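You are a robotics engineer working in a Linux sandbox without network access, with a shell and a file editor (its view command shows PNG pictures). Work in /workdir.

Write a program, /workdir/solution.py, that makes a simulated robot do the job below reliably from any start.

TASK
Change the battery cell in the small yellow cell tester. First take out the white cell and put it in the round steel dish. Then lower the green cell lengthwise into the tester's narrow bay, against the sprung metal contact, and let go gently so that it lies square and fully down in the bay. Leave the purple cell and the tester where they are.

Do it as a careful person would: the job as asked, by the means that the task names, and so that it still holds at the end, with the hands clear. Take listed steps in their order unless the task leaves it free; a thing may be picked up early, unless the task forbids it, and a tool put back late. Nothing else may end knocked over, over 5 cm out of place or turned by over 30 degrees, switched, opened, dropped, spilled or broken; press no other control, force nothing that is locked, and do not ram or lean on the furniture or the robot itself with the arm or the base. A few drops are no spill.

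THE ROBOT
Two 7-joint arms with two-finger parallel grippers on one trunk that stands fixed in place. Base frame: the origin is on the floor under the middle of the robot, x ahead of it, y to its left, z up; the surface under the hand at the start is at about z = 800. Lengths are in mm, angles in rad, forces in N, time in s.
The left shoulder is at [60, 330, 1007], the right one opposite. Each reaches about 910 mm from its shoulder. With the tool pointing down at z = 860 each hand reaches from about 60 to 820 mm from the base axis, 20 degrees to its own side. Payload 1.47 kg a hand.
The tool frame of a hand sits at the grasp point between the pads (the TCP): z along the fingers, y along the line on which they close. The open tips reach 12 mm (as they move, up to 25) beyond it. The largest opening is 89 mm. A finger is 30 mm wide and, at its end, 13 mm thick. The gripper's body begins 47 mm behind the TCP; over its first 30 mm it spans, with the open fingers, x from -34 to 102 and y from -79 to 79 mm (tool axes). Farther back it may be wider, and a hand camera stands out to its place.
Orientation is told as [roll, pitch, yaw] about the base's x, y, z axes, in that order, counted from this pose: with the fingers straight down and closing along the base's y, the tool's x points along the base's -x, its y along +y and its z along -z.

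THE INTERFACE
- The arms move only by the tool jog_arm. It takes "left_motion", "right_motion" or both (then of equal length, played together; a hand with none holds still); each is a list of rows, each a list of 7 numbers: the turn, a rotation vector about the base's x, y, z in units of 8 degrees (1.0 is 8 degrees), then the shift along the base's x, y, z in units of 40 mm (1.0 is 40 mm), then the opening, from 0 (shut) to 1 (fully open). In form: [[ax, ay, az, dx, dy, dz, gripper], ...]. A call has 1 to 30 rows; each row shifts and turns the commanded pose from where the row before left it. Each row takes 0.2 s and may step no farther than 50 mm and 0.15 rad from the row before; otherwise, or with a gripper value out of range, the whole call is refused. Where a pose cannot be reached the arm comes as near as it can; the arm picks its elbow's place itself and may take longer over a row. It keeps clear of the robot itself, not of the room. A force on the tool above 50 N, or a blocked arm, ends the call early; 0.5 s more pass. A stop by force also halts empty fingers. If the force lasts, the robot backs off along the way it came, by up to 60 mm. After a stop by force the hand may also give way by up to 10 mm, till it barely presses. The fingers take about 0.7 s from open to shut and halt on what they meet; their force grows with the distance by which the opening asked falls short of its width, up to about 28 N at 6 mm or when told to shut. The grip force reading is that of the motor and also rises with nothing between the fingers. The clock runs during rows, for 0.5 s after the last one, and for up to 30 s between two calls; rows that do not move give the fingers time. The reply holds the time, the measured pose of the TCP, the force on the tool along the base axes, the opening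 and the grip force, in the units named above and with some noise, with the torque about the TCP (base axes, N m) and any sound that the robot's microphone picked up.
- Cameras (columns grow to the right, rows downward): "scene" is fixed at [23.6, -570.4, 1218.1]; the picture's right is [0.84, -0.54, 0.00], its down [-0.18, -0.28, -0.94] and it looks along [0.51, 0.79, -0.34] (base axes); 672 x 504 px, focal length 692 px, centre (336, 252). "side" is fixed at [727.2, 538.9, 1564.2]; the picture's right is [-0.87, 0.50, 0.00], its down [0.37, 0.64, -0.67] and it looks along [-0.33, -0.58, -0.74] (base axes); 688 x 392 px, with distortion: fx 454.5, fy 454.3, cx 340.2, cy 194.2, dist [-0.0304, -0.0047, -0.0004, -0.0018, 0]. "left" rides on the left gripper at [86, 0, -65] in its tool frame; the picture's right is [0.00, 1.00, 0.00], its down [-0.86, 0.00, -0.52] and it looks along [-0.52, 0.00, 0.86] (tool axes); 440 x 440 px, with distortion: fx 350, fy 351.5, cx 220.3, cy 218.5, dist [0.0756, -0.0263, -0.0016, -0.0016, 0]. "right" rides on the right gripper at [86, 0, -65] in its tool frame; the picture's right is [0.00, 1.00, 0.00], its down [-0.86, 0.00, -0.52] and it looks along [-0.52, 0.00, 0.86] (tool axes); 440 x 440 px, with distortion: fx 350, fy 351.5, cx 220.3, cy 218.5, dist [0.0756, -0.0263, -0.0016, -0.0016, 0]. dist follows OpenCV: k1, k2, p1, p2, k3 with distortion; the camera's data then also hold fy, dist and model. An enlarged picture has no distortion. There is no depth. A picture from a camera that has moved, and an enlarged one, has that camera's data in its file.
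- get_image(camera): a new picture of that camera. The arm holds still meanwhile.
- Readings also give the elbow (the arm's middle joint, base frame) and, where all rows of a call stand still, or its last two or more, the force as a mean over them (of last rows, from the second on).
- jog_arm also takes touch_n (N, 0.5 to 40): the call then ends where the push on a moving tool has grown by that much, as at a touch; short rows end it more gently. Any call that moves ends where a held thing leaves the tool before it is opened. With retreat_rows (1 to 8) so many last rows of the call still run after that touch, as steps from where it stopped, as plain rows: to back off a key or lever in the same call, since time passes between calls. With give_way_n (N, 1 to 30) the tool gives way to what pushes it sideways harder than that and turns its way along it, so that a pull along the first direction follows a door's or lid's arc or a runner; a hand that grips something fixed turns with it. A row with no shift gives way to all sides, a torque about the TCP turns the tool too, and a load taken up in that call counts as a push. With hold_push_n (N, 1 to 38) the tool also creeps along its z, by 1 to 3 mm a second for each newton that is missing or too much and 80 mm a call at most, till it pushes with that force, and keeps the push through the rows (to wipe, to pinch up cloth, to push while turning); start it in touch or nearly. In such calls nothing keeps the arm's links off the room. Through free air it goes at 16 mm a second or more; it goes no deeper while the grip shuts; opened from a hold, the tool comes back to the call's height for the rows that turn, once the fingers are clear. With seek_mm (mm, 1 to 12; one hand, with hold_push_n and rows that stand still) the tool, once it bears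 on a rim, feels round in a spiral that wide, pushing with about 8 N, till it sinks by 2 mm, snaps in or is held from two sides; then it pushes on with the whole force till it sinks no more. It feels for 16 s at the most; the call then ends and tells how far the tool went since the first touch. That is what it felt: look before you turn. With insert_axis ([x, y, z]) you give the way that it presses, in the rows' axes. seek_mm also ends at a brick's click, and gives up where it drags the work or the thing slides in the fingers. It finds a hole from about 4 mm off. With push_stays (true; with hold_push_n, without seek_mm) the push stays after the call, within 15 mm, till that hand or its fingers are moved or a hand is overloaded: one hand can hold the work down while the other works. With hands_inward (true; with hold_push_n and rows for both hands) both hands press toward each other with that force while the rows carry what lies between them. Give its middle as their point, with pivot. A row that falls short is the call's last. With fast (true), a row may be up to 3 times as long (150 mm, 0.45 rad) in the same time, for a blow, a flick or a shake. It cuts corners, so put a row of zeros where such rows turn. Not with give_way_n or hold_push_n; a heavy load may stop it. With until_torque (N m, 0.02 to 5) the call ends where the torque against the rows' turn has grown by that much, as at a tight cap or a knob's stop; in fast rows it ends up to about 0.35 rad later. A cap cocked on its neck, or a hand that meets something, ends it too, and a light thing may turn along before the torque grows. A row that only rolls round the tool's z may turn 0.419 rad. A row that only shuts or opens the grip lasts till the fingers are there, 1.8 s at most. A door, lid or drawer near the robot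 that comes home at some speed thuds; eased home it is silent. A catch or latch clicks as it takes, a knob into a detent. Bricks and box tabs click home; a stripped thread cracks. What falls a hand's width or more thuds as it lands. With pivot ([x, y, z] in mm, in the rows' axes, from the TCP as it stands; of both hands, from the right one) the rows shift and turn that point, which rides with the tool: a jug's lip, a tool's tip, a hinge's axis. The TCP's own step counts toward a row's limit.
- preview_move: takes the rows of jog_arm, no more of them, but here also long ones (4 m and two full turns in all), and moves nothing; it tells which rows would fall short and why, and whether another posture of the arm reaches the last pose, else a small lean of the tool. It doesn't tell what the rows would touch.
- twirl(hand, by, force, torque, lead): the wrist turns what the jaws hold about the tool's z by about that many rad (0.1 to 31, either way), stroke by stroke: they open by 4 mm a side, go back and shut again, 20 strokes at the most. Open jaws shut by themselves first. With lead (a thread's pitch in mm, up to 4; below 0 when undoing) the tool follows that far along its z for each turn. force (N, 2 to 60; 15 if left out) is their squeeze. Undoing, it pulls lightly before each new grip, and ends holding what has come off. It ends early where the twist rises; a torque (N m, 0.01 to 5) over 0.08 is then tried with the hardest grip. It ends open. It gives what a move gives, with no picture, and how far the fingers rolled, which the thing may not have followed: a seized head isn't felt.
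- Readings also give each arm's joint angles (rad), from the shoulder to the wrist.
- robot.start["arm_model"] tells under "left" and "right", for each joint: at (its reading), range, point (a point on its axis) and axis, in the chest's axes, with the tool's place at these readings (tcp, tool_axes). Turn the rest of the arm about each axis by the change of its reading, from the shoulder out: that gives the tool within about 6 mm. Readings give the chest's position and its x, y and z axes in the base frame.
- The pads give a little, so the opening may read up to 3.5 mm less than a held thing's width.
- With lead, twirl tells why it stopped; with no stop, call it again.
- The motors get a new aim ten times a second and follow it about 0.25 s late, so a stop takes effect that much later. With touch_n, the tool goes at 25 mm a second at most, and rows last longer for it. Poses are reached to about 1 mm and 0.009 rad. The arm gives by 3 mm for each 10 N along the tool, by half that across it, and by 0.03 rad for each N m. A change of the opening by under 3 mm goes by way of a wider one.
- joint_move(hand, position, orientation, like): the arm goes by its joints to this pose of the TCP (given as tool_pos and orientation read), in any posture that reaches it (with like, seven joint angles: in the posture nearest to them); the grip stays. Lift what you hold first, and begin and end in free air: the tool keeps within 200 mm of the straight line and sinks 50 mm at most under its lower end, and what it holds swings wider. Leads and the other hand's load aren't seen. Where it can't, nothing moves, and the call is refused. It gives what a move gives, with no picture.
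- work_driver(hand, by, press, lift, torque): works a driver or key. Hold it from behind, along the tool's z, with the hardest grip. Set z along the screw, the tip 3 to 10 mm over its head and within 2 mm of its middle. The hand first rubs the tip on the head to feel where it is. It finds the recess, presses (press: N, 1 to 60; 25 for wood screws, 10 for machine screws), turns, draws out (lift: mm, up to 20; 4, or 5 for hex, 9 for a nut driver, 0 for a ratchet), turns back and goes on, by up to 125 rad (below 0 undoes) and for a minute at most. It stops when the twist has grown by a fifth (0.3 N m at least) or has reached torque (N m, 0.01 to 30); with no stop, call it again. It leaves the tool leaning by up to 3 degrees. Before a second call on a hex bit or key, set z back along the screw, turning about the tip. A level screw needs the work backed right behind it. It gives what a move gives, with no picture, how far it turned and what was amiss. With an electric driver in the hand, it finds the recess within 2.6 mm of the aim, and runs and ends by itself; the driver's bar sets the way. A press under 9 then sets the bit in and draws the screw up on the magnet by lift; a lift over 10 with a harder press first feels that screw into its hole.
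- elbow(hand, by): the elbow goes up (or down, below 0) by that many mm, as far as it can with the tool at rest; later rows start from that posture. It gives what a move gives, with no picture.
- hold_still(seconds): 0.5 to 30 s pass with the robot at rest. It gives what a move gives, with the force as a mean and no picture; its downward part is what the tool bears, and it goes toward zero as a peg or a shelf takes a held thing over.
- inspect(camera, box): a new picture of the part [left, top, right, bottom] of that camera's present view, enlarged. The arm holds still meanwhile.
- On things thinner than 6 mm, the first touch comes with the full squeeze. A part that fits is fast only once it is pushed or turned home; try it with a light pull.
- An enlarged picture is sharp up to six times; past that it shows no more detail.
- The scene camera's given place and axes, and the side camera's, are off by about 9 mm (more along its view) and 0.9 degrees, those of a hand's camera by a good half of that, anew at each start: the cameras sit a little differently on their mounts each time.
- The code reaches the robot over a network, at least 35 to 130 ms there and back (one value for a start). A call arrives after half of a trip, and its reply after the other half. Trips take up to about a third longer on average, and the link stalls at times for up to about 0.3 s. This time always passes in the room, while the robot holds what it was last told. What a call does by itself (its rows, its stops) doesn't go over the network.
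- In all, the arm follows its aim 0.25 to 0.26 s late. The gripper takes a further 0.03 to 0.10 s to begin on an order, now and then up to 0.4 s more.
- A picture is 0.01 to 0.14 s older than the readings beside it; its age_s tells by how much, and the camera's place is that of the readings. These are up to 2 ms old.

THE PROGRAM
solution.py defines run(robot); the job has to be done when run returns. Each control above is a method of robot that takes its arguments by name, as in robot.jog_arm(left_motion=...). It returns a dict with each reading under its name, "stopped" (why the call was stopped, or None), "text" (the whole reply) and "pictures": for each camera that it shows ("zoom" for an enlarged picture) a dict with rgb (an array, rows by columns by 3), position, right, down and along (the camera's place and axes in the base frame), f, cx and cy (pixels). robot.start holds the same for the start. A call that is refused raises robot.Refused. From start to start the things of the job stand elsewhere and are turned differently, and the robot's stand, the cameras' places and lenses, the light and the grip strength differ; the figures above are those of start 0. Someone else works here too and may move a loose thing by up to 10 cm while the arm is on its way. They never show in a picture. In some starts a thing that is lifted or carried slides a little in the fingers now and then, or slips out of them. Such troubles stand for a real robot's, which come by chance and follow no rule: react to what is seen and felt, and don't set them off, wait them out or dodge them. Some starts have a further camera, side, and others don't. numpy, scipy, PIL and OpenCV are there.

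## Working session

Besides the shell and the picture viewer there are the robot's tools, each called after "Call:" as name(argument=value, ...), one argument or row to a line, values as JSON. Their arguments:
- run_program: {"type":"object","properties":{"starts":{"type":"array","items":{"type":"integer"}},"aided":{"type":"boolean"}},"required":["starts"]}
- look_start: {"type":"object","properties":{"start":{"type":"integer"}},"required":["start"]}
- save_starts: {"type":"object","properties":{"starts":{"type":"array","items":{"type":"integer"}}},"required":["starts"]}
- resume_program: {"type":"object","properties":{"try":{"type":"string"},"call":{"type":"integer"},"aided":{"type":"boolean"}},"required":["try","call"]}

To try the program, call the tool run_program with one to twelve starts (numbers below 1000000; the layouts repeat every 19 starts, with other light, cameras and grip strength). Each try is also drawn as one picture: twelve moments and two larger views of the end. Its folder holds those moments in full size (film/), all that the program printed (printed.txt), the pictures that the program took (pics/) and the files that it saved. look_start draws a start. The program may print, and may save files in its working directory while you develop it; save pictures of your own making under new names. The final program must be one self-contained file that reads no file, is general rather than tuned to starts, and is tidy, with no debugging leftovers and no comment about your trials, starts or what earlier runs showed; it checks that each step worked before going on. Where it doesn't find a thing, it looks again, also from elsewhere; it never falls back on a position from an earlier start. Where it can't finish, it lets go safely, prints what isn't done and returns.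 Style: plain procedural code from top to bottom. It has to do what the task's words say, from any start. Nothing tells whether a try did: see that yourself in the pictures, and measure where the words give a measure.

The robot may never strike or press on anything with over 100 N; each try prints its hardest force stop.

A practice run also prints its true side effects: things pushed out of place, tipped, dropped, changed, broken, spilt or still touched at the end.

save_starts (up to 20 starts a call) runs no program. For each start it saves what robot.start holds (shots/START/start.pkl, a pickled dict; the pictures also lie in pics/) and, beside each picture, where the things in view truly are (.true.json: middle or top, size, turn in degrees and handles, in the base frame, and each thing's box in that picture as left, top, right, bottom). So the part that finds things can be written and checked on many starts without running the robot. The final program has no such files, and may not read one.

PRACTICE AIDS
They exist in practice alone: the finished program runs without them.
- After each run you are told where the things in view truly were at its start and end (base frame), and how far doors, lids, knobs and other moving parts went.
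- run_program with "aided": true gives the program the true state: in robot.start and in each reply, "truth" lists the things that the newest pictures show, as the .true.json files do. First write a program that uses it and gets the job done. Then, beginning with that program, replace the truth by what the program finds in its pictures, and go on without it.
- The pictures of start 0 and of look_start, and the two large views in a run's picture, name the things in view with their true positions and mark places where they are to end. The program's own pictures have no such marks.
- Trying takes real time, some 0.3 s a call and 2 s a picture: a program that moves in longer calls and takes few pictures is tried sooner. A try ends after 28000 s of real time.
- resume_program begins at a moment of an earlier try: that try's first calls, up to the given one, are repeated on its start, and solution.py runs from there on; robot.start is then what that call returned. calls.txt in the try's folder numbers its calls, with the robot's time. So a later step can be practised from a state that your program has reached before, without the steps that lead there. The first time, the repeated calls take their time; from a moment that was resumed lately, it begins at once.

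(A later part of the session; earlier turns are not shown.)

View /workdir/pics/t.png

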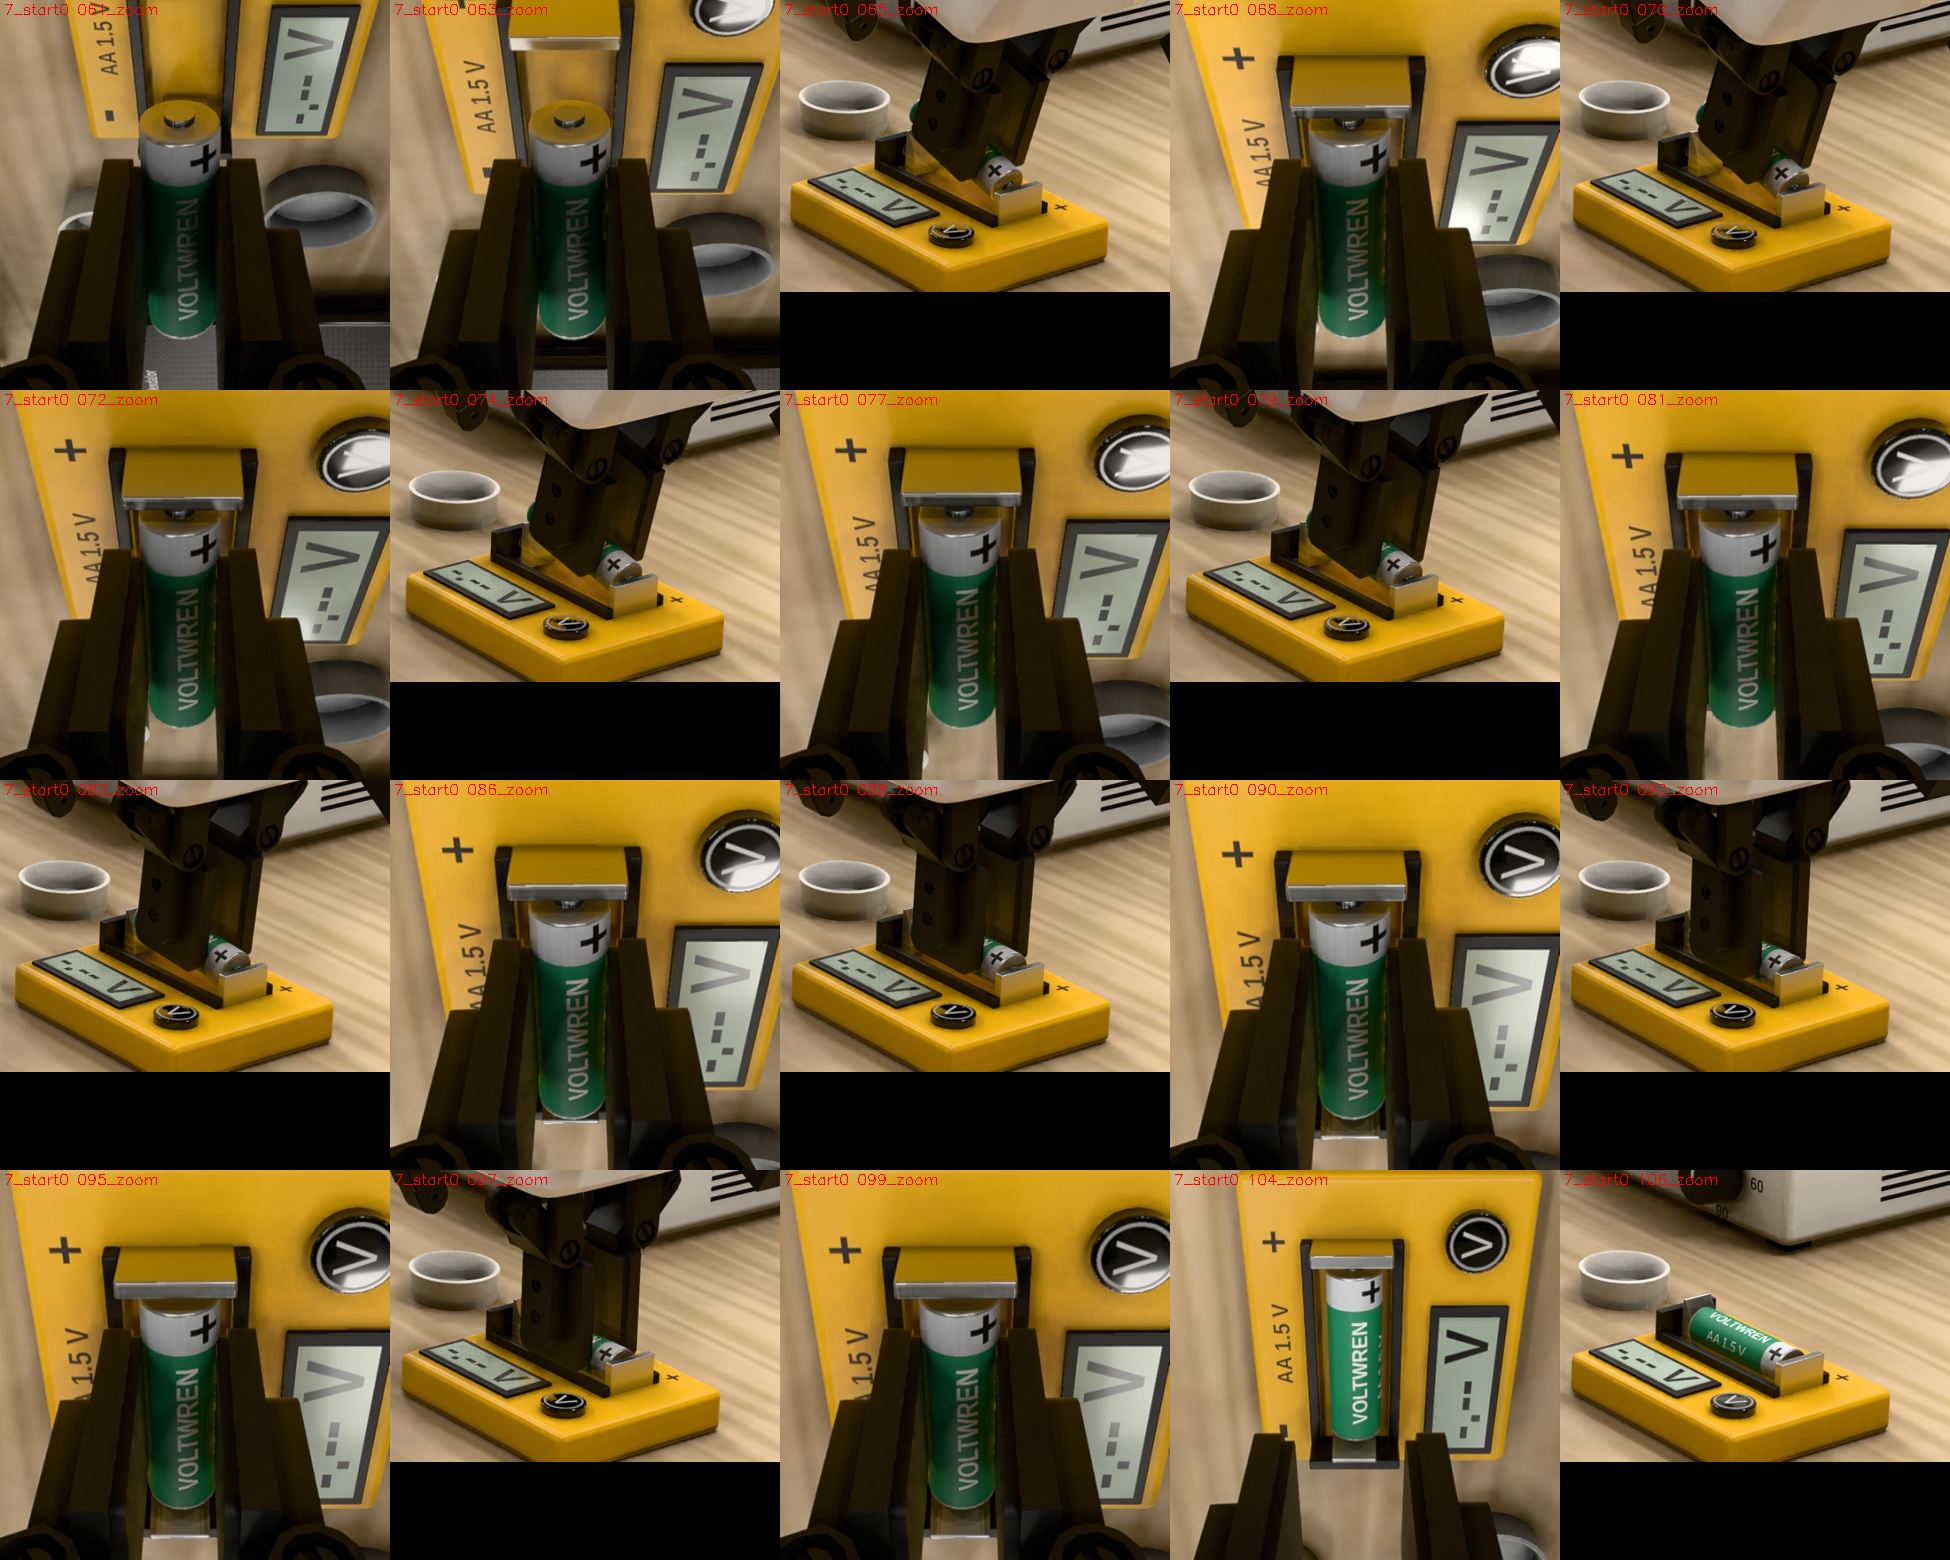

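```bash
cd /workdir; cat > dev/simcal.py <<'E'
import numpy as np
from scipy.spatial.transform import Rotation as Rot
from scipy.optimize import least_squares
R0=np.diag([-1.,1,-1]); M0=np.array([[0,1,0],[-0.856,0,-0.517],[-0.517,0,0.856]]); C0=np.array([86.5,0,-65.5])
def ori(yaw,tilt=0,roll=0): return Rot.from_euler('xyz',[roll,tilt,yaw],degrees=True).as_matrix()@R0
def proj(p,R,m,P):
    c=p+R@(C0+m[:3]); A=M0@(R@Rot.from_rotvec(m[3:]).as_matrix()).T; d=(P-c)@A.T; return d[:,:2]/d[:,2:]
def model(x): return x[6:9]+np.array([[-1,-1,0],[-1,1,0],[1,1,0],[1,-1,0]])*np.array([8.17,22.35,0])@Rot.from_euler('z',x[9]).as_matrix().T
def trial(views,rng):
    x=np.r_[rng.normal(0,3,3),rng.normal(0,.006,3),637.9,185,817.2,0]; O=[]
    for yaw,tilt,dist,du,dv in views:
        R=ori(yaw,tilt); d=np.array([du,dv,1])@M0; d/=np.linalg.norm(d); p=np.array([660,170,818])-R@d*dist-R@C0
        O.append((p+rng.normal(0,.11,3),Rot.from_rotvec(rng.normal(0,.0004,3)).as_matrix()@R,proj(p,R,x[:6],model(x))+rng.normal(0,.15/700,(4,2))))
    def res(y): return np.concatenate([np.r_[(proj(p+y[10+3*i:13+3*i],R,y[:6],model(y))-o).ravel()*700/.15,y[10+3*i:13+3*i]/.14] for i,(p,R,o) in enumerate(O)]+[y[:3]/4,y[3:6]/.008])
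    y=least_squares(res,np.r_[np.zeros(6),637,185,817,0,np.zeros(3*len(O))],x_scale='jac').x
    out=list(y[6:9]-x[6:9])+[np.degrees(y[9])]
    for h in (22,90):
        P=np.array([[0,0,-h]]); u=proj(np.zeros(3),R0,x[:6],P)[0]; A=M0@(R0@Rot.from_rotvec(y[3:6]).as_matrix()).T; c=R0@(C0+y[:3]); d=np.r_[u,1]@A
        out+=list((c+d*(-h+y[8]-x[8]-c[2])/d[2])[:2])
    return out,[round(o[0][2]) for o in O]
np.set_printoptions(suppress=True,precision=2)
for views in [[(10,0,280,0,0),(10,0,170,0,0),(90,25,170,0,0),(90,-15,180,0,0)],
  [(10,0,280,0,0),(10,0,170,0,0),(150,0,170,0,0),(90,25,170,0,0),(90,-15,180,0,0)],
  [(10,0,280,0,0),(10,-15,170,0,0),(170,-10,170,0,0),(90,28,170,0,0),(90,0,160,0,0)],
  [(10,0,280,0,0),(10,-15,170,0,-.2),(170,20,170,0,0),(130,-15,170,.2,0),(90,28,170,0,.1),(90,0,160,0,0)],
  [(10,0,280,0,0),(10,-20,170,0,0),(160,0,170,0,0),(90,28,170,0,0),(90,-20,180,0,0),(90,0,160,0,0)]]:
    rng=np.random.default_rng(0); r=[trial(views,rng) for i in range(40)]; print(np.sqrt((np.array([a for a,b in r])**2).mean(0)),r[0][1])
E
python3 dev/simcal.py
```

```text
[0.13 0.1  0.28 0.17 0.18 0.14 0.12 0.11] [992, 898, 891, 902]
[0.08 0.08 0.24 0.17 0.15 0.1  0.09 0.08] [992, 898, 898, 891, 902]
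[0.07 0.07 0.2  0.14 0.14 0.1  0.08 0.07] [992, 895, 896, 889, 889]
[0.08 0.07 0.25 0.1  0.12 0.09 0.06 0.06] [992, 917, 894, 893, 888, 889]
[0.08 0.07 0.19 0.14 0.12 0.1  0.07 0.08] [992, 893, 898, 889, 899, 889]
```

```bash
cd /workdir; cat > dev/p_motion.py <<'E'
from types import SimpleNamespace

import cv2
import numpy as np
from scipy.ndimage import map_coordinates
from scipy.optimize import least_squares
from scipy.spatial.transform import Rotation

# Hand: tool axes at zero orientation, nominal camera mount, fingertips.
TOOL_AT_ZERO = np.diag([-1.0, 1.0, -1.0])
CAMERA_PLACE = np.array([86.5, 0.0, -65.5])
CAMERA_AXES = np.array([[0, 1, 0], [-0.856, 0, -0.517], [-0.517, 0, 0.856]])
FULL_OPENING = 89.0
TIP = 25.3
UP = np.array([0.0, 0.0, 1.0])


def tool_axes(yaw, tilt=0.0):
    """Tool axes (columns) for a yaw and a tilt in degrees; a tilt below 0 lowers the camera's side."""
    return Rotation.from_euler("yz", [tilt, yaw], degrees=True).as_matrix() @ TOOL_AT_ZERO


def tool_pose(bot):
    turn = Rotation.from_euler("xyz", bot.reading["left_orientation"]).as_matrix()
    return np.array(bot.reading["left_tool_pos"], float), turn @ TOOL_AT_ZERO


def follow(bot, waypoints, step=30.0, opening=None, rest=2, **options):
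    """Take the left hand through (place, yaw, tilt) waypoints; True if nothing stopped it."""
    if opening is not None:
        bot.opening = opening
    grip = bot.opening / FULL_OPENING
    poses = [(bot.place, bot.yaw, bot.tilt)]
    for place, yaw, tilt in waypoints:
        p0, yaw0, tilt0 = poses[-1]
        place = np.array(place, float)
        turn = np.hypot(yaw - yaw0, tilt - tilt0)
        count = int(max(1, np.ceil(np.linalg.norm(place - p0) / step), np.ceil(turn / 7.5)))
        for k in np.arange(1, count + 1) / count:
            poses.append((p0 + k * (place - p0), yaw0 + k * (yaw - yaw0), tilt0 + k * (tilt - tilt0)))
    poses = poses[1:] + poses[-1:] * rest
    for first in range(0, len(poses), 30):
        rows = []
        start_axes = bot.axes
        for place, yaw, tilt in poses[first:first + 30]:
            axes = tool_axes(yaw, tilt)
            turn = Rotation.from_matrix(axes @ bot.axes.T).as_rotvec(degrees=True)
            rows.append(np.r_[turn / 8, (place - bot.place) / 40, grip].round(6).tolist())
            bot.place, bot.axes, bot.yaw, bot.tilt = place, axes, yaw, tilt
        bot.reading = bot.robot.jog_arm(left_motion=rows, **options)
        place, axes = tool_pose(bot)
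        if bot.reading["stopped"] or np.linalg.norm(place - bot.place) > 6:
            bot.place = place
            if np.abs(bot.axes - start_axes).max() > 0.02:
                _, bot.tilt, yaw = Rotation.from_matrix(axes @ TOOL_AT_ZERO).as_euler("xyz", degrees=True)
                bot.yaw += (yaw - bot.yaw + 180) % 360 - 180
                bot.axes = axes
            return False
    if rest and np.linalg.norm(bot.reading["left_ft_force"]) < 1.5:
        bot.place = bot.place + 0.3 * (place - bot.place)
        miss = Rotation.from_matrix(axes @ bot.axes.T).as_rotvec()
        bot.axes = Rotation.from_rotvec(0.2 * miss).as_matrix() @ bot.axes
    return True


def move(bot, place, yaw=None, tilt=0.0, **options):
    return follow(bot, [(place, bot.yaw if yaw is None else yaw, tilt)], **options)


def set_opening(bot, opening):
    move(bot, bot.place, tilt=bot.tilt, opening=opening, rest=3)


def trim(bot, place, across, height):
    """Nudge the hand, which moves in steps of about 1 mm, until it reads this close to a place."""
    for _ in range(8):
        miss = place - tool_pose(bot)[0]
        if np.hypot(*miss[:2]) <= across and abs(miss[2]) <= height:
            return
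        move(bot, bot.place + 0.5 * miss, tilt=bot.tilt, rest=0)


def view_place(target, yaw, tilt, distance, raised=0.0):
    """TCP place from which the camera sees a point at that distance, `raised` above the picture's middle."""
    ray = np.array([0.0, -raised, 1.0]) @ CAMERA_AXES
    return target - tool_axes(yaw, tilt) @ (CAMERA_PLACE + distance * ray / np.linalg.norm(ray))
E
cat > dev/collect.py <<'E'
import pickle
def project(c,P):
    d=np.atleast_2d(P)-c['position']; return np.stack([c['f']*(d@c['right'])/(d@c['along'])+c['cx'],c['f']*(d@c['down'])/(d@c['along'])+c['cy']],1)
def run(robot):
    r=robot.start
    bot=SimpleNamespace(robot=robot,reading=r,yaw=0.,tilt=0.,opening=89.)
    bot.place,bot.axes=tool_pose(bot)
    log=[]; TR={}
    def upd(q):
        for t in q.get('truth',[]): TR[t['name']]=t
    upd(r)
    def cen(n): return np.array(TR[n].get('centre',TR[n].get('top')))
    def shot(tag,box=None,at=None,half=None):
        if at is not None:
            p,R=tool_pose(bot); d=CAMERA_AXES@(R.T@(at-p)-CAMERA_PLACE); u=220+350*d[:2]/d[2]; h=min(219,350*half/d[2]); u=np.clip(u,h,440-h)
            box=[int(u[0]-h),int(u[1]-h),int(u[0]-h)+int(2*h),int(u[1]-h)+int(2*h)]
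        q=robot.get_image(camera='left') if box is None else robot.inspect(camera='left',box=box)
        upd(q); log.append(dict(tag=tag,pic=list(q['pictures'].values())[0],pose=tool_pose(bot),truth={t['name']:t for t in q['truth']},width=bot.reading['left_gripper_width']))
    def inhand(tag,n):
        shot(tag,[110,180,330,400]); p,R=tool_pose(bot)
        print(tag,'rel',np.round(R.T@(cen(n)-p)).tolist(),'w',bot.reading['left_gripper_width'],'t',bot.reading['time_s'],(bot.reading['stopped'] or '')[:150])
        return bot.reading['left_gripper_width']>8
    d=(np.array([330,-380,1100])-r['right_tool_pos'])/12/40
    robot.jog_arm(right_motion=[[0,0,0,*d,1]]*12)
    move(bot,view_place(np.array([540,50,800]),10,12,380),10,12); shot('survey')
    T=cen('tester bay')+[-9,-1.5,2]
    for v in [(10,0,280),(10,-12,170),(140,-8,170),(90,25,170),(90,0,160)]:
        if not move(bot,view_place(T,*v),v[0],v[1]): print('short',v,bot.reading['text'][:0],bot.reading['stopped'])
        shot('cal',at=T,half=62)
    def pick(n,tag):
        for k in range(4):
            c=cen(n)+[0,0,.1]; yaw=(TR[n]['yaw']+180)%360
            move(bot,np.r_[bot.place[:2],max(900,bot.place[2])],opening=30.)
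            move(bot,view_place(c,yaw,0,165),yaw); shot(tag+'_above',at=c,half=62)
            if np.linalg.norm(cen(n)-c)>5: print('MOVED before',n,c,cen(n)); continue
            g=c+[0,0,TIP-2.8]
            move(bot,g+[0,0,25],step=15); shot(tag+'_hover',[90,100,350,360])
            if np.linalg.norm(cen(n)-c)>5: print('MOVED hover',n,c,cen(n)); continue
            ok=move(bot,g+[0,0,.5],step=4,touch_n=2.5); trim(bot,g,1,.4)
            shot(tag+'_down',[110,180,330,400])
            if np.linalg.norm(cen(n)-c)>5: print('MOVED down',n,c,cen(n)); continue
            set_opening(bot,0.); print('  touch' if not ok else '','z',round(tool_pose(bot)[0][2]-c[2],1),end=' ')
            if not inhand(tag+'_shut',n): continue
            move(bot,np.r_[g[:2],885],step=10)
            if inhand(tag+'_lifted',n): return True
            robot.hold_still(seconds=2); shot('lost')
    W,G='white battery cell','green battery cell'
    for k in range(3):
        if np.linalg.norm((cen(W)-cen('dish'))[:2])<60: break
        pick(W,'white'); D=cen('dish')
        move(bot,view_place(D,90,0,250),90,step=20); shot('dish_held')
        if not inhand('white_carried',W): robot.hold_still(seconds=2); shot('lost'); print('LOST',cen(W)); continue
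        if np.linalg.norm(cen('dish')-D)>5: print('MOVED dish',D,cen('dish'))
        D=cen('dish'); move(bot,D+[0,0,75],step=15); shot('dish_low')
        if np.linalg.norm(cen('dish')-D)>5: print('MOVED dish low',D,cen('dish')); D=cen('dish'); move(bot,D+[0,0,75],step=15)
        move(bot,D+[0,0,22],step=4,touch_n=2); inhand('white_set',W)
        set_opening(bot,30.); move(bot,D+[0,0,75],step=15); move(bot,view_place(D,90,0,230)); shot('dish_done')
    for k in range(3):
        pick(G,'green'); B=cen('tester bay'); B[1]=round((B[1]-21.5)/50)*50+21.5 if abs((B[1]-21.5+25)%50-25)<1.1 else B[1]
        move(bot,B+[0,15,75],90,step=20)
        shot('tester_held',at=B+[-9,0,0],half=62)
        if not inhand('green_carried',G): robot.hold_still(seconds=2); shot('lost'); print('LOST',cen(G)); continue
        p,R=tool_pose(bot); a,_,b=R.T@(cen(G)-p)
        if abs(a)<1.2 and abs(b-22.5)<1.2: a,b=0,22.5
        def at(gap,h,th): return (B+[.2,-27.2+gap,h]-tool_axes(90,-th)@[a+25.2,0,b],90,-th)
        follow(bot,[at(3.5,25,18)],step=10); inhand('green_tilted',G)
        ok=follow(bot,[at(3.5,10,18),at(0.3,10,18)],step=3,touch_n=4)
        ok2=follow(bot,[at(0,10,16),at(-.4,9.8,14),at(-.8,9.5,12),at(-.8,9.3,10),at(-.6,9.1,8),at(0,9,6),at(.4,8.8,4),at(.6,8.6,2),at(.6,8.5,0)],step=3,touch_n=6)
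        ok3=follow(bot,[at(.6,2,0)],step=.7,touch_n=3); print(ok,ok2,ok3,'z',tool_pose(bot)[0][2],end=' ')
        inhand('green_set',G)
        set_opening(bot,22.); move(bot,bot.place+[0,0,40],step=8)
        move(bot,view_place(B,90,0,160),opening=89.); shot('check1',at=B+[-9,0,0],half=62)
        move(bot,view_place(B,10,-12,170),10,-12); shot('check2',at=B+[-9,0,0],half=62)
        if abs(cen(G)[2]-823)<1 and np.linalg.norm(cen(G)-B)<10: break
    print('END',cen(W)-cen('dish'),cen(G)-cen('tester bay'),TR[G]['yaw'],cen('tester bay'))
    pickle.dump(log,open('log.pkl','wb'))
E
cat dev/p_motion.py dev/collect.py > solution.py
```

```text
(no output)
```

Call:
run_program(
  starts=[1,2,3,4,5,6],
  aided=true,
)

```text
start 1: the program ran to its end; ended at 84 s after 64 calls; force stops 0; side effects: none; picture: runs/008_start1/film.png
truly, at the start (base frame, mm): white battery cell middle [739.0, 221.0, 823.0], turned -90.0 degrees; dish top [507.0, -52.0, 814.0], turned -111.0 degrees; green battery cell middle [627.0, 165.0, 807.0], turned 17.0 degrees; tester bay top [719.0, 221.0, 816.0], turned -90.0 degrees; steel parts dish middle [507.0, -52.0, 821.0], turned -111.0 degrees; kitchen scale tare button middle [564.0, 435.0, 819.0], slid to -0.0 (shut 0.0, open 2.0); lab beaker middle [760.0, -45.0, 847.0], turned -90.0 degrees
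truly, at the end (base frame, mm): white battery cell middle [506.0, -51.0, 821.0], turned -90.0 degrees; dish top [507.0, -52.0, 814.0], turned -111.0 degrees; green battery cell middle [719.0, 220.0, 823.0], turned -90.0 degrees; tester bay top [720.0, 222.0, 816.0], turned -90.0 degrees; sprung contact middle [720.0, 248.0, 824.0], slid to 2.4 (shut 0.0, open 5.0); cell tester key middle [689.0, 192.0, 818.0], slid to -0.0 (shut 0.0, open 2.0); cell tester middle [711.0, 220.0, 814.0], turned -90.0 degrees; grey resin ball cup middle [670.0, 320.0, 806.0], turned -90.0 degrees; purple battery cell middle [709.0, 100.0, 807.0], turned -90.0 degrees; white resin ball cup middle [750.0, 330.0, 806.0], turned -90.0 degrees; curing time dial middle [822.0, 365.0, 826.0], turned to 0.0 degrees (shut 0.0, open 180.0); ultrasonic bath middle [930.0, 130.0, 860.0], turned -90.0 degrees; kitchen scale tare button middle [564.0, 435.0, 819.0], slid to -0.0 (shut 0.0, open 2.0); lab beaker middle [760.0, -45.0, 847.0], turned -90.0 degrees; kitchen scale middle [650.0, 490.0, 809.0], turned -90.0 degrees; resin curing box middle [915.0, 420.0, 885.0], turned -90.0 degrees
truly, parts that move: kitchen scale tare button slides from 0 (shut) to 2 (open) mm: -0 at the start, -0 to -0 on the way, -0 at the end; cell tester key slides from 0 (shut) to 2 (open) mm: -0 at the start, -0 to -0 on the way, -0 at the end; sprung contact slides from 0 (shut) to 5 (open) mm: -0 at the start, -0 to 2.5 on the way, 2.4 at the end; ultrasonic bath start key slides from 0 (shut) to 2 (open) mm: -0 at the start, -0 to -0 on the way, -0 at the end; curing time dial turns from 0 (shut) to 180 (open) degrees: 0 at the start, 0 to 0 on the way, 0 at the end; curing box lid turns from 0 (shut) to 100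 (open) degrees: -0 at the start, -0 to -0 on the way, -0 at the end
 z 22.5 white_shut rel [-0.0, -0.0, 23.0] w 14.0 t 27.4 
white_lifted rel [-1.0, 0.0, 23.0] w 14.0 t 29.2 
white_carried rel [-1.0, -0.0, 23.0] w 14.0 t 34.2 
white_set rel [-1.0, 0.0, 23.0] w 14.0 t 39.9 stopped in row 14 (left hand): the force on the tool changed by as much as was asked; the commanded pose now lies on the row's line, as far along as t
MOVED before green battery cell [627.  165.  807.1] [613. 232. 807.]
 z 22.8 green_shut rel [-0.0, 0.0, 23.0] w 14.0 t 59.4 
green_lifted rel [-1.0, -0.0, 23.0] w 14.0 t 61.6 
green_carried rel [0.0, -0.0, 23.0] w 14.0 t 67.2 
green_tilted rel [-1.0, 1.0, 22.0] w 14.0 t 69.0 
True True False z 845.8 green_set rel [-0.0, 0.0, 23.0] w 14.0 t 75.7 stopped in row 5 (left hand): the force on the tool changed by as much as was asked; the commanded pose now lies on the row's line, as far along as th
END [-1.  1.  7.] [-1. -2.  7.] -90.0 [720. 222. 816.]

start 2: the program ran to its end; ended at 94 s after 73 calls; force stops 0; side effects: none; picture: runs/008_start2/film.png
truly, at the start (base frame, mm): white battery cell middle [739.0, 221.0, 823.0], turned -90.0 degrees; dish top [408.0, 56.0, 814.0], turned -56.0 degrees; green battery cell middle [627.0, 162.0, 807.0], turned 16.0 degrees; tester bay top [719.0, 221.0, 816.0], turned -90.0 degrees; steel parts dish middle [408.0, 56.0, 821.0], turned -56.0 degrees; kitchen scale tare button middle [564.0, 435.0, 819.0], slid to -0.0 (shut 0.0, open 2.0); grey resin ball cup middle [670.0, 320.0, 806.0], turned -90.0 degrees; cell tester key middle [688.0, 192.0, 818.0], slid to -0.0 (shut 0.0, open 2.0)
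truly, at the end (base frame, mm): white battery cell middle [409.0, 56.0, 821.0], turned -90.0 degrees; dish top [408.0, 56.0, 814.0], turned -56.0 degrees; green battery cell middle [720.0, 221.0, 823.0], turned -90.0 degrees; tester bay top [720.0, 223.0, 816.0], turned -90.0 degrees; sprung contact middle [720.0, 249.0, 824.0], slid to 2.4 (shut 0.0, open 5.0); cell tester key middle [689.0, 193.0, 818.0], slid to -0.0 (shut 0.0, open 2.0); cell tester middle [711.0, 221.0, 814.0], turned -90.0 degrees; grey resin ball cup middle [670.0, 320.0, 806.0], turned -90.0 degrees; purple battery cell middle [709.0, 100.0, 807.0], turned -90.0 degrees; white resin ball cup middle [750.0, 330.0, 806.0], turned -90.0 degrees; curing time dial middle [822.0, 365.0, 826.0], turned to 0.0 degrees (shut 0.0, open 180.0); ultrasonic bath start key middle [868.0, 90.0, 867.0], slid to -0.0 (shut 0.0, open 2.0); curing box start key middle [828.0, 420.0, 825.0], slid to -0.0 (shut 0.0, open 2.0); ultrasonic bath middle [930.0, 130.0, 860.0], turned -90.0 degrees; kitchen scale tare button middle [564.0, 435.0, 819.0], slid to -0.0 (shut 0.0, open 2.0); lab beaker middle [760.0, -45.0, 847.0], turned -90.0 degrees
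truly, parts that move: kitchen scale tare button slides from 0 (shut) to 2 (open) mm: -0 at the start, -0 to -0 on the way, -0 at the end; cell tester key slides from 0 (shut) to 2 (open) mm: -0 at the start, -0 to -0 on the way, -0 at the end; sprung contact slides from 0 (shut) to 5 (open) mm: -0 at the start, -0 to 2.5 on the way, 2.4 at the end; ultrasonic bath start key slides from 0 (shut) to 2 (open) mm: -0 at the start, -0 to -0 on the way, -0 at the end; curing time dial turns from 0 (shut) to 180 (open) degrees: 0 at the start, 0 to 0 on the way, 0 at the end; curing box start key slides from 0 (shut) to 2 (open) mm: -0 at the start, -0 to -0 on the way, -0 at the end; curing box lid turns from 0 (shut) to 100 (open) degrees: -0 at the start, -0 to -0 on the way, -0 at the end
 z 22.2 white_shut rel [0.0, -0.0, 21.0] w 13.9 t 32.2 
white_lifted rel [1.0, 0.0, 22.0] w 13.9 t 34.0 
white_carried rel [-0.0, -0.0, 21.0] w 13.9 t 39.0 
white_set rel [-0.0, 0.0, 22.0] w 13.9 t 44.7 stopped in row 14 (left hand): the force on the tool changed by as much as was asked; the commanded pose now lies on the row's line, as far along as t
MOVED hover green battery cell [627.  162.  807.1] [579. 219. 807.]
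 z 22.8 green_shut rel [-1.0, 0.0, 23.0] w 14.3 t 68.4 
green_lifted rel [-1.0, -0.0, 23.0] w 14.3 t 70.7 
green_carried rel [-1.0, 0.0, 23.0] w 14.3 t 77.0 
green_tilted rel [-1.0, 0.0, 23.0] w 14.3 t 78.9 
True True False z 846.2 green_set rel [-0.0, -0.0, 23.0] w 14.3 t 85.6 stopped in row 5 (left hand): the force on the tool changed by as much as was asked; the commanded pose now lies on the row's line, as far along as th
END [1. 0. 7.] [ 0. -2.  7.] -90.0 [720. 223. 816.]

start 3: the program ran to its end; ended at 88 s after 71 calls; force stops 0; side effects: none; picture: runs/008_start3/film.png
truly, at the start (base frame, mm): white battery cell middle [689.0, 171.0, 823.0], turned -90.0 degrees; dish top [482.0, -91.0, 814.0], turned -160.0 degrees; green battery cell middle [478.0, 102.0, 807.0], turned -37.0 degrees; tester bay top [669.0, 171.0, 816.0], turned -90.0 degrees; kitchen scale tare button middle [514.0, 385.0, 819.0], slid to -0.0 (shut 0.0, open 2.0); steel parts dish middle [482.0, -91.0, 821.0], turned -160.0 degrees; grey resin ball cup middle [620.0, 270.0, 806.0], turned -90.0 degrees; cell tester key middle [638.0, 142.0, 818.0], slid to -0.0 (shut 0.0, open 2.0); sprung contact middle [669.0, 195.0, 824.0], slid to -0.0 (shut 0.0, open 5.0); cell tester middle [660.0, 170.0, 814.0], turned -90.0 degrees; kitchen scale middle [600.0, 440.0, 809.0], turned -90.0 degrees; purple battery cell middle [659.0, 50.0, 807.0], turned -90.0 degrees; white resin ball cup middle [700.0, 280.0, 806.0], turned -90.0 degrees; lab beaker middle [710.0, -95.0, 847.0], turned -90.0 degrees; curing time dial middle [772.0, 315.0, 826.0], turned to 0.0 degrees (shut 0.0, open 180.0)
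truly, at the end (base frame, mm): white battery cell middle [484.0, -90.0, 821.0], turned -90.0 degrees; dish top [482.0, -91.0, 814.0], turned -160.0 degrees; green battery cell middle [669.0, 170.0, 823.0], turned -90.0 degrees; tester bay top [669.0, 172.0, 816.0], turned -90.0 degrees; sprung contact middle [669.0, 198.0, 824.0], slid to 2.4 (shut 0.0, open 5.0); cell tester key middle [638.0, 142.0, 818.0], slid to -0.0 (shut 0.0, open 2.0); cell tester middle [660.0, 170.0, 814.0], turned -90.0 degrees; grey resin ball cup middle [620.0, 270.0, 806.0], turned -90.0 degrees; purple battery cell middle [659.0, 50.0, 807.0], turned -90.0 degrees; white resin ball cup middle [700.0, 280.0, 806.0], turned -90.0 degrees; curing time dial middle [772.0, 315.0, 826.0], turned to 0.0 degrees (shut 0.0, open 180.0); ultrasonic bath start key middle [818.0, 40.0, 867.0], slid to -0.0 (shut 0.0, open 2.0); curing box start key middle [778.0, 370.0, 825.0], slid to -0.0 (shut 0.0, open 2.0); ultrasonic bath middle [880.0, 80.0, 860.0], turned -90.0 degrees; kitchen scale tare button middle [514.0, 385.0, 819.0], slid to -0.0 (shut 0.0, open 2.0); lab beaker middle [710.0, -95.0, 847.0], turned -90.0 degrees
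truly, parts that move: kitchen scale tare button slides from 0 (shut) to 2 (open) mm: -0 at the start, -0 to -0 on the way, -0 at the end; cell tester key slides from 0 (shut) to 2 (open) mm: -0 at the start, -0 to -0 on the way, -0 at the end; sprung contact slides from 0 (shut) to 5 (open) mm: -0 at the start, -0 to 2.5 on the way, 2.4 at the end; curing time dial turns from 0 (shut) to 180 (open) degrees: 0 at the start, 0 to 0 on the way, 0 at the end; ultrasonic bath start key slides from 0 (shut) to 2 (open) mm: -0 at the start, -0 to -0 on the way, -0 at the end; curing box start key slides from 0 (shut) to 2 (open) mm: -0 at the start, -0 to -0 on the way, -0 at the end; curing box lid turns from 0 (shut) to 100 (open) degrees: -0 at the start, -0 to -0 on the way, -0 at the end
 z 22.2 white_shut rel [-1.0, 0.0, 22.0] w 13.9 t 29.8 
white_lifted rel [-1.0, 0.0, 22.0] w 13.9 t 31.7 
white_carried rel [-1.0, 0.0, 23.0] w 13.9 t 36.7 
white_set rel [-1.0, -0.0, 23.0] w 13.9 t 42.8 stopped in row 14 (left hand): the force on the tool changed by as much as was asked; the commanded pose now lies on the row's line, as far along as t
 z 21.9 green_shut rel [-0.0, 0.0, 22.0] w 14.0 t 64.6 
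green_lifted rel [0.0, -0.0, 21.0] w 14.0 t 66.9 
green_carried rel [-0.0, 0.0, 22.0] w 14.0 t 70.3 
green_tilted rel [0.0, -0.0, 22.0] w 14.0 t 72.2 
True True False z 844.9 green_set rel [0.0, 1.0, 22.0] w 14.0 t 79.8 stopped in row 7 (left hand): the force on the tool changed by as much as was asked; the commanded pose now lies on the row's line, as far along as th
END [2. 1. 7.] [ 0. -2.  7.] -90.0 [669. 172. 816.]

start 4: the program ran to its end; ended at 93 s after 66 calls; force stops 0; side effects: none; picture: runs/008_start4/film.png
truly, at the start (base frame, mm): white battery cell middle [689.0, 171.0, 823.0], turned -90.0 degrees; dish top [455.0, -116.0, 814.0], turned -100.0 degrees; green battery cell middle [565.0, 81.0, 807.0], turned 142.0 degrees; tester bay top [669.0, 171.0, 816.0], turned -90.0 degrees; steel parts dish middle [455.0, -116.0, 821.0], turned -100.0 degrees; kitchen scale tare button middle [514.0, 385.0, 819.0], slid to -0.0 (shut 0.0, open 2.0); lab beaker middle [710.0, -95.0, 847.0], turned -90.0 degrees; cell tester key middle [638.0, 142.0, 818.0], slid to -0.0 (shut 0.0, open 2.0); grey resin ball cup middle [620.0, 270.0, 806.0], turned -90.0 degrees; purple battery cell middle [659.0, 50.0, 807.0], turned -90.0 degrees; sprung contact middle [669.0, 195.0, 824.0], slid to -0.0 (shut 0.0, open 5.0); cell tester middle [660.0, 170.0, 814.0], turned -90.0 degrees
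truly, at the end (base frame, mm): white battery cell middle [457.0, -115.0, 821.0], turned -90.0 degrees; dish top [455.0, -116.0, 814.0], turned -100.0 degrees; green battery cell middle [670.0, 169.0, 823.0], turned -90.0 degrees; tester bay top [671.0, 170.0, 816.0], turned -90.0 degrees; sprung contact middle [671.0, 197.0, 824.0], slid to 2.4 (shut 0.0, open 5.0); cell tester key middle [640.0, 141.0, 818.0], slid to -0.0 (shut 0.0, open 2.0); cell tester middle [662.0, 169.0, 814.0], turned -90.0 degrees; grey resin ball cup middle [620.0, 270.0, 806.0], turned -90.0 degrees; purple battery cell middle [659.0, 50.0, 807.0], turned -90.0 degrees; white resin ball cup middle [700.0, 280.0, 806.0], turned -90.0 degrees; curing time dial middle [772.0, 315.0, 826.0], turned to 0.0 degrees (shut 0.0, open 180.0); ultrasonic bath start key middle [818.0, 40.0, 867.0], slid to -0.0 (shut 0.0, open 2.0); ultrasonic bath middle [880.0, 80.0, 860.0], turned -90.0 degrees; kitchen scale tare button middle [514.0, 385.0, 819.0], slid to -0.0 (shut 0.0, open 2.0); lab beaker middle [710.0, -95.0, 847.0], turned -90.0 degrees; kitchen scale middle [600.0, 440.0, 809.0], turned -90.0 degrees
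truly, parts that move: kitchen scale tare button slides from 0 (shut) to 2 (open) mm: -0 at the start, -0 to -0 on the way, -0 at the end; cell tester key slides from 0 (shut) to 2 (open) mm: -0 at the start, -0 to -0 on the way, -0 at the end; sprung contact slides from 0 (shut) to 5 (open) mm: -0 at the start, -0 to 2.5 on the way, 2.4 at the end; ultrasonic bath start key slides from 0 (shut) to 2 (open) mm: -0 at the start, -0 to -0 on the way, -0 at the end; curing time dial turns from 0 (shut) to 180 (open) degrees: 0 at the start, 0 to 0 on the way, 0 at the end; curing box lid turns from 0 (shut) to 100 (open) degrees: -0 at the start, -0 to -0 on the way, -0 at the end
 z 22.6 white_shut rel [0.0, 0.0, 23.0] w 13.9 t 29.0 
white_lifted rel [-1.0, -0.0, 23.0] w 13.9 t 30.9 
white_carried rel [-1.0, 0.0, 22.0] w 13.9 t 36.5 
white_set rel [-0.0, 0.0, 23.0] w 13.9 t 42.5 stopped in row 14 (left hand): the force on the tool changed by as much as was asked; the commanded pose now lies on the row's line, as far along as t
 z 22.6 green_shut rel [0.0, -0.0, 23.0] w 13.9 t 64.6 
green_lifted rel [0.0, -0.0, 22.0] w 13.9 t 67.0 
green_carried rel [-0.0, -0.0, 22.0] w 13.9 t 75.1 
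green_tilted rel [0.0, 0.0, 23.0] w 13.9 t 77.2 
True True False z 845.7 green_set rel [0.0, 0.0, 23.0] w 13.9 t 84.7 stopped in row 6 (left hand): the force on the tool changed by as much as was asked; the commanded pose now lies on the row's line, as far along as th
END [2. 1. 7.] [-1. -1.  7.] -90.0 [671. 170. 816.]

start 5: the program ran to its end; ended at 81 s after 66 calls; force stops 0; side effects: none; picture: runs/008_start5/film.png
truly, at the start (base frame, mm): white battery cell middle [689.0, 172.0, 823.0], turned -90.0 degrees; dish top [338.0, -69.0, 814.0], turned 84.0 degrees; green battery cell middle [552.0, 133.0, 807.0], turned -72.0 degrees; tester bay top [669.0, 172.0, 816.0], turned -90.0 degrees; kitchen scale tare button middle [514.0, 385.0, 819.0], slid to -0.0 (shut 0.0, open 2.0); steel parts dish middle [338.0, -69.0, 821.0], turned 84.0 degrees; grey resin ball cup middle [620.0, 270.0, 806.0], turned -90.0 degrees; cell tester key middle [638.0, 142.0, 818.0], slid to -0.0 (shut 0.0, open 2.0); sprung contact middle [669.0, 195.0, 824.0], slid to -0.0 (shut 0.0, open 5.0); kitchen scale middle [600.0, 440.0, 809.0], turned -90.0 degrees; cell tester middle [660.0, 170.0, 814.0], turned -90.0 degrees; white resin ball cup middle [700.0, 280.0, 806.0], turned -90.0 degrees; purple battery cell middle [659.0, 50.0, 807.0], turned -90.0 degrees; lab beaker middle [710.0, -95.0, 847.0], turned -90.0 degrees
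truly, at the end (base frame, mm): white battery cell middle [339.0, -71.0, 821.0], turned -90.0 degrees; dish top [338.0, -69.0, 814.0], turned 84.0 degrees; green battery cell middle [669.0, 170.0, 823.0], turned -90.0 degrees; tester bay top [669.0, 171.0, 816.0], turned -90.0 degrees; sprung contact middle [669.0, 197.0, 824.0], slid to 2.4 (shut 0.0, open 5.0); cell tester key middle [638.0, 142.0, 818.0], slid to -0.0 (shut 0.0, open 2.0); cell tester middle [660.0, 170.0, 814.0], turned -90.0 degrees; grey resin ball cup middle [620.0, 270.0, 806.0], turned -90.0 degrees; purple battery cell middle [659.0, 50.0, 807.0], turned -90.0 degrees; white resin ball cup middle [700.0, 280.0, 806.0], turned -90.0 degrees; curing time dial middle [772.0, 315.0, 826.0], turned to 0.0 degrees (shut 0.0, open 180.0); ultrasonic bath middle [880.0, 80.0, 860.0], turned -90.0 degrees; kitchen scale tare button middle [514.0, 385.0, 819.0], slid to -0.0 (shut 0.0, open 2.0); lab beaker middle [710.0, -95.0, 847.0], turned -90.0 degrees; kitchen scale middle [600.0, 440.0, 809.0], turned -90.0 degrees; resin curing box middle [865.0, 370.0, 885.0], turned -90.0 degrees
truly, parts that move: kitchen scale tare button slides from 0 (shut) to 2 (open) mm: -0 at the start, -0 to -0 on the way, -0 at the end; cell tester key slides from 0 (shut) to 2 (open) mm: -0 at the start, -0 to -0 on the way, -0 at the end; sprung contact slides from 0 (shut) to 5 (open) mm: -0 at the start, -0 to 2.5 on the way, 2.4 at the end; ultrasonic bath start key slides from 0 (shut) to 2 (open) mm: -0 at the start, -0 to -0 on the way, -0 at the end; curing time dial turns from 0 (shut) to 180 (open) degrees: 0 at the start, 0 to 0 on the way, 0 at the end; curing box lid turns from 0 (shut) to 100 (open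) degrees: -0 at the start, -0 to -0 on the way, -0 at the end
 z 22.9 white_shut rel [1.0, -0.0, 23.0] w 13.9 t 28.4 
white_lifted rel [1.0, -1.0, 23.0] w 13.9 t 30.3 
white_carried rel [1.0, -0.0, 23.0] w 13.9 t 35.9 
white_set rel [1.0, -1.0, 23.0] w 13.9 t 41.6 stopped in row 14 (left hand): the force on the tool changed by as much as was asked; the commanded pose now lies on the row's line, as far along as t
 z 22.5 green_shut rel [0.0, -0.0, 23.0] w 13.7 t 59.0 
green_lifted rel [0.0, 0.0, 23.0] w 13.7 t 61.2 
green_carried rel [-0.0, -0.0, 22.0] w 13.7 t 63.6 
green_tilted rel [-0.0, -0.0, 22.0] w 13.7 t 65.5 
True True False z 845.6 green_set rel [-0.0, 0.0, 23.0] w 13.7 t 72.8 stopped in row 7 (left hand): the force on the tool changed by as much as was asked; the commanded pose now lies on the row's line, as far along as th
END [ 1. -2.  7.] [ 0. -1.  7.] -90.0 [669. 171. 816.]

start 6: the program ran to its end; ended at 227 s after 269 calls; force stops 1, the hardest at 51 N; side effects: cell tester was pushed out of place; picture: runs/008_start6/film.png
truly, at the start (base frame, mm): white battery cell middle [739.0, 221.0, 823.0], turned -90.0 degrees; dish top [528.0, -62.0, 814.0], turned -26.0 degrees; green battery cell middle [629.0, 185.0, 807.0], turned -170.0 degrees; tester bay top [719.0, 221.0, 816.0], turned -90.0 degrees; steel parts dish middle [528.0, -62.0, 821.0], turned -26.0 degrees; kitchen scale tare button middle [564.0, 435.0, 819.0], slid to -0.0 (shut 0.0, open 2.0); lab beaker middle [760.0, -45.0, 847.0], turned -90.0 degrees; purple battery cell middle [709.0, 100.0, 807.0], turned -90.0 degrees; grey resin ball cup middle [670.0, 320.0, 806.0], turned -90.0 degrees; kitchen scale middle [650.0, 490.0, 809.0], turned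 -90.0 degrees; cell tester key middle [688.0, 192.0, 818.0], slid to -0.0 (shut 0.0, open 2.0); sprung contact middle [719.0, 245.0, 824.0], slid to -0.0 (shut 0.0, open 5.0); cell tester middle [710.0, 220.0, 814.0], turned -90.0 degrees
truly, at the end (base frame, mm): white battery cell middle [805.0, 209.0, 807.0], turned -93.0 degrees; dish top [528.0, -62.0, 814.0], turned -26.0 degrees; green battery cell middle [567.0, 183.0, 807.0], turned -156.0 degrees; tester bay top [668.0, 170.0, 816.0], turned -94.0 degrees; sprung contact middle [670.0, 194.0, 824.0], slid to -0.0 (shut 0.0, open 5.0); cell tester key middle [635.0, 143.0, 818.0], slid to -0.0 (shut 0.0, open 2.0); cell tester middle [659.0, 169.0, 814.0], turned -94.0 degrees; purple battery cell middle [701.0, 80.0, 807.0], turned -92.0 degrees; grey resin ball cup middle [670.0, 320.0, 806.0], turned -90.0 degrees; white resin ball cup middle [750.0, 330.0, 806.0], turned -90.0 degrees; ultrasonic bath start key middle [868.0, 90.0, 867.0], slid to -0.0 (shut 0.0, open 2.0); lab beaker middle [760.0, -45.0, 847.0], turned -90.0 degrees; steel parts dish middle [528.0, -62.0, 821.0], turned -26.0 degrees; ultrasonic bath middle [930.0, 130.0, 860.0], turned -90.0 degrees; kitchen scale tare button middle [564.0, 435.0, 819.0], slid to -0.0 (shut 0.0, open 2.0); kitchen scale middle [650.0, 490.0, 809.0], turned -90.0 degrees
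truly, parts that move: kitchen scale tare button slides from 0 (shut) to 2 (open) mm: -0 at the start, -0 to -0 on the way, -0 at the end; cell tester key slides from 0 (shut) to 2 (open) mm: -0 at the start, -0 to -0 on the way, -0 at the end; sprung contact slides from 0 (shut) to 5 (open) mm: -0 at the start, -0 to -0 on the way, -0 at the end; ultrasonic bath start key slides from 0 (shut) to 2 (open) mm: -0 at the start, -0 to -0 on the way, -0 at the end; curing box lid turns from 0 (shut) to 100 (open) degrees: -0 at the start, -0 to -0 on the way, -0 at the end; curing time dial turns from 0 (shut) to 180 (open) degrees: 0 at the start, 0 to 0 on the way, 0 at the end; ultrasonic bath lid turns from 0 (shut) to 105 (open) degrees: 105 at the start, 105 to 105 on the way, 105 at the end
short (140, -8, 170)  None
short (90, 25, 170)  None
short (90, 0, 160)  None
  touch z 43.0 white_shut rel [-16.0, -0.0, 46.0] w 0.2 t 25.8 
MOVED down white battery cell [739.  221.  823.1] [744. 223. 823.]
MOVED down white battery cell [744.  223.  823.1] [748. 226. 823.]
MOVED down white battery cell [748.  226.  823.1] [752. 231. 823.]
white_carried rel [-1.0, 3.0, 31.0] w 30.5 t 58.1 
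white_set rel [-4.0, 2.0, 32.0] w 29.2 t 60.8 stopped in row 4 (left hand): the force on the tool changed by as much as was asked; the commanded pose now lies on the row's line, as far along as th
MOVED down white battery cell [735.  203.  823.1] [741. 207. 823.]
MOVED down white battery cell [741.  207.  823.1] [762. 211. 807.]
  touch z 34.9 white_shut rel [-5.0, 2.0, 36.0] w 0.0 t 96.0 
  touch z 34.5 white_shut rel [-35.0, -11.0, 39.0] w 0.0 t 114.3 
white_carried rel [-35.0, -11.0, 39.0] w 0.0 t 115.2 
LOST [805. 209. 807.]
  touch z 27.9 white_shut rel [-34.0, -6.0, 32.0] w 36.7 t 129.8 
white_lifted rel [-34.0, -6.0, 32.0] w 36.7 t 130.7 
white_carried rel [-34.0, -6.0, 32.0] w 36.7 t 131.6 
white_set rel [-83.0, 35.0, 42.0] w 0.0 t 134.4 stopped in row 1 (left hand): the force on the tool changed by as much as was asked; the commanded pose now lies on the row's line, as far along as th
MOVED before green battery cell [619.  183.  807.1] [597. 188. 807.]
 z 22.1 green_shut rel [-0.0, -0.0, 22.0] w 13.8 t 149.5 
green_lifted rel [-1.0, 0.0, 22.0] w 13.8 t 151.8 
green_carried rel [-0.0, 0.0, 22.0] w 13.8 t 153.3 
green_tilted rel [-1.0, 0.0, 22.0] w 13.8 t 154.5 
False False False z 872.2 green_set rel [-0.0, 0.0, 22.0] w 13.8 t 162.9 
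 z 23.1 green_shut rel [1.0, 0.0, 23.0] w 13.9 t 178.5 
green_lifted rel [0.0, -0.0, 24.0] w 13.9 t 180.8 
green_carried rel [1.0, 0.0, 24.0] w 13.9 t 181.9 
green_tilted rel [1.0, 0.0, 23.0] w 13.9 t 182.9 
False False False z 867.1 green_set rel [1.0, -0.0, 23.0] w 13.9 t 191.4 
 z 22.6 green_shut rel [1.0, 0.0, 23.0] w 14.1 t 207.5 
green_lifted rel [1.0, -0.0, 22.0] w 14.1 t 209.8 
green_carried rel [1.0, -0.0, 23.0] w 14.1 t 210.7 
green_tilted rel [1.0, -0.0, 23.0] w 14.1 t 211.6 
False False False z 864.2 green_set rel [1.0, 0.0, 22.0] w 14.1 t 220.1 
END [277. 271.  -7.] [-101.   13.   -9.] -156.0 [668. 170. 816.]
```

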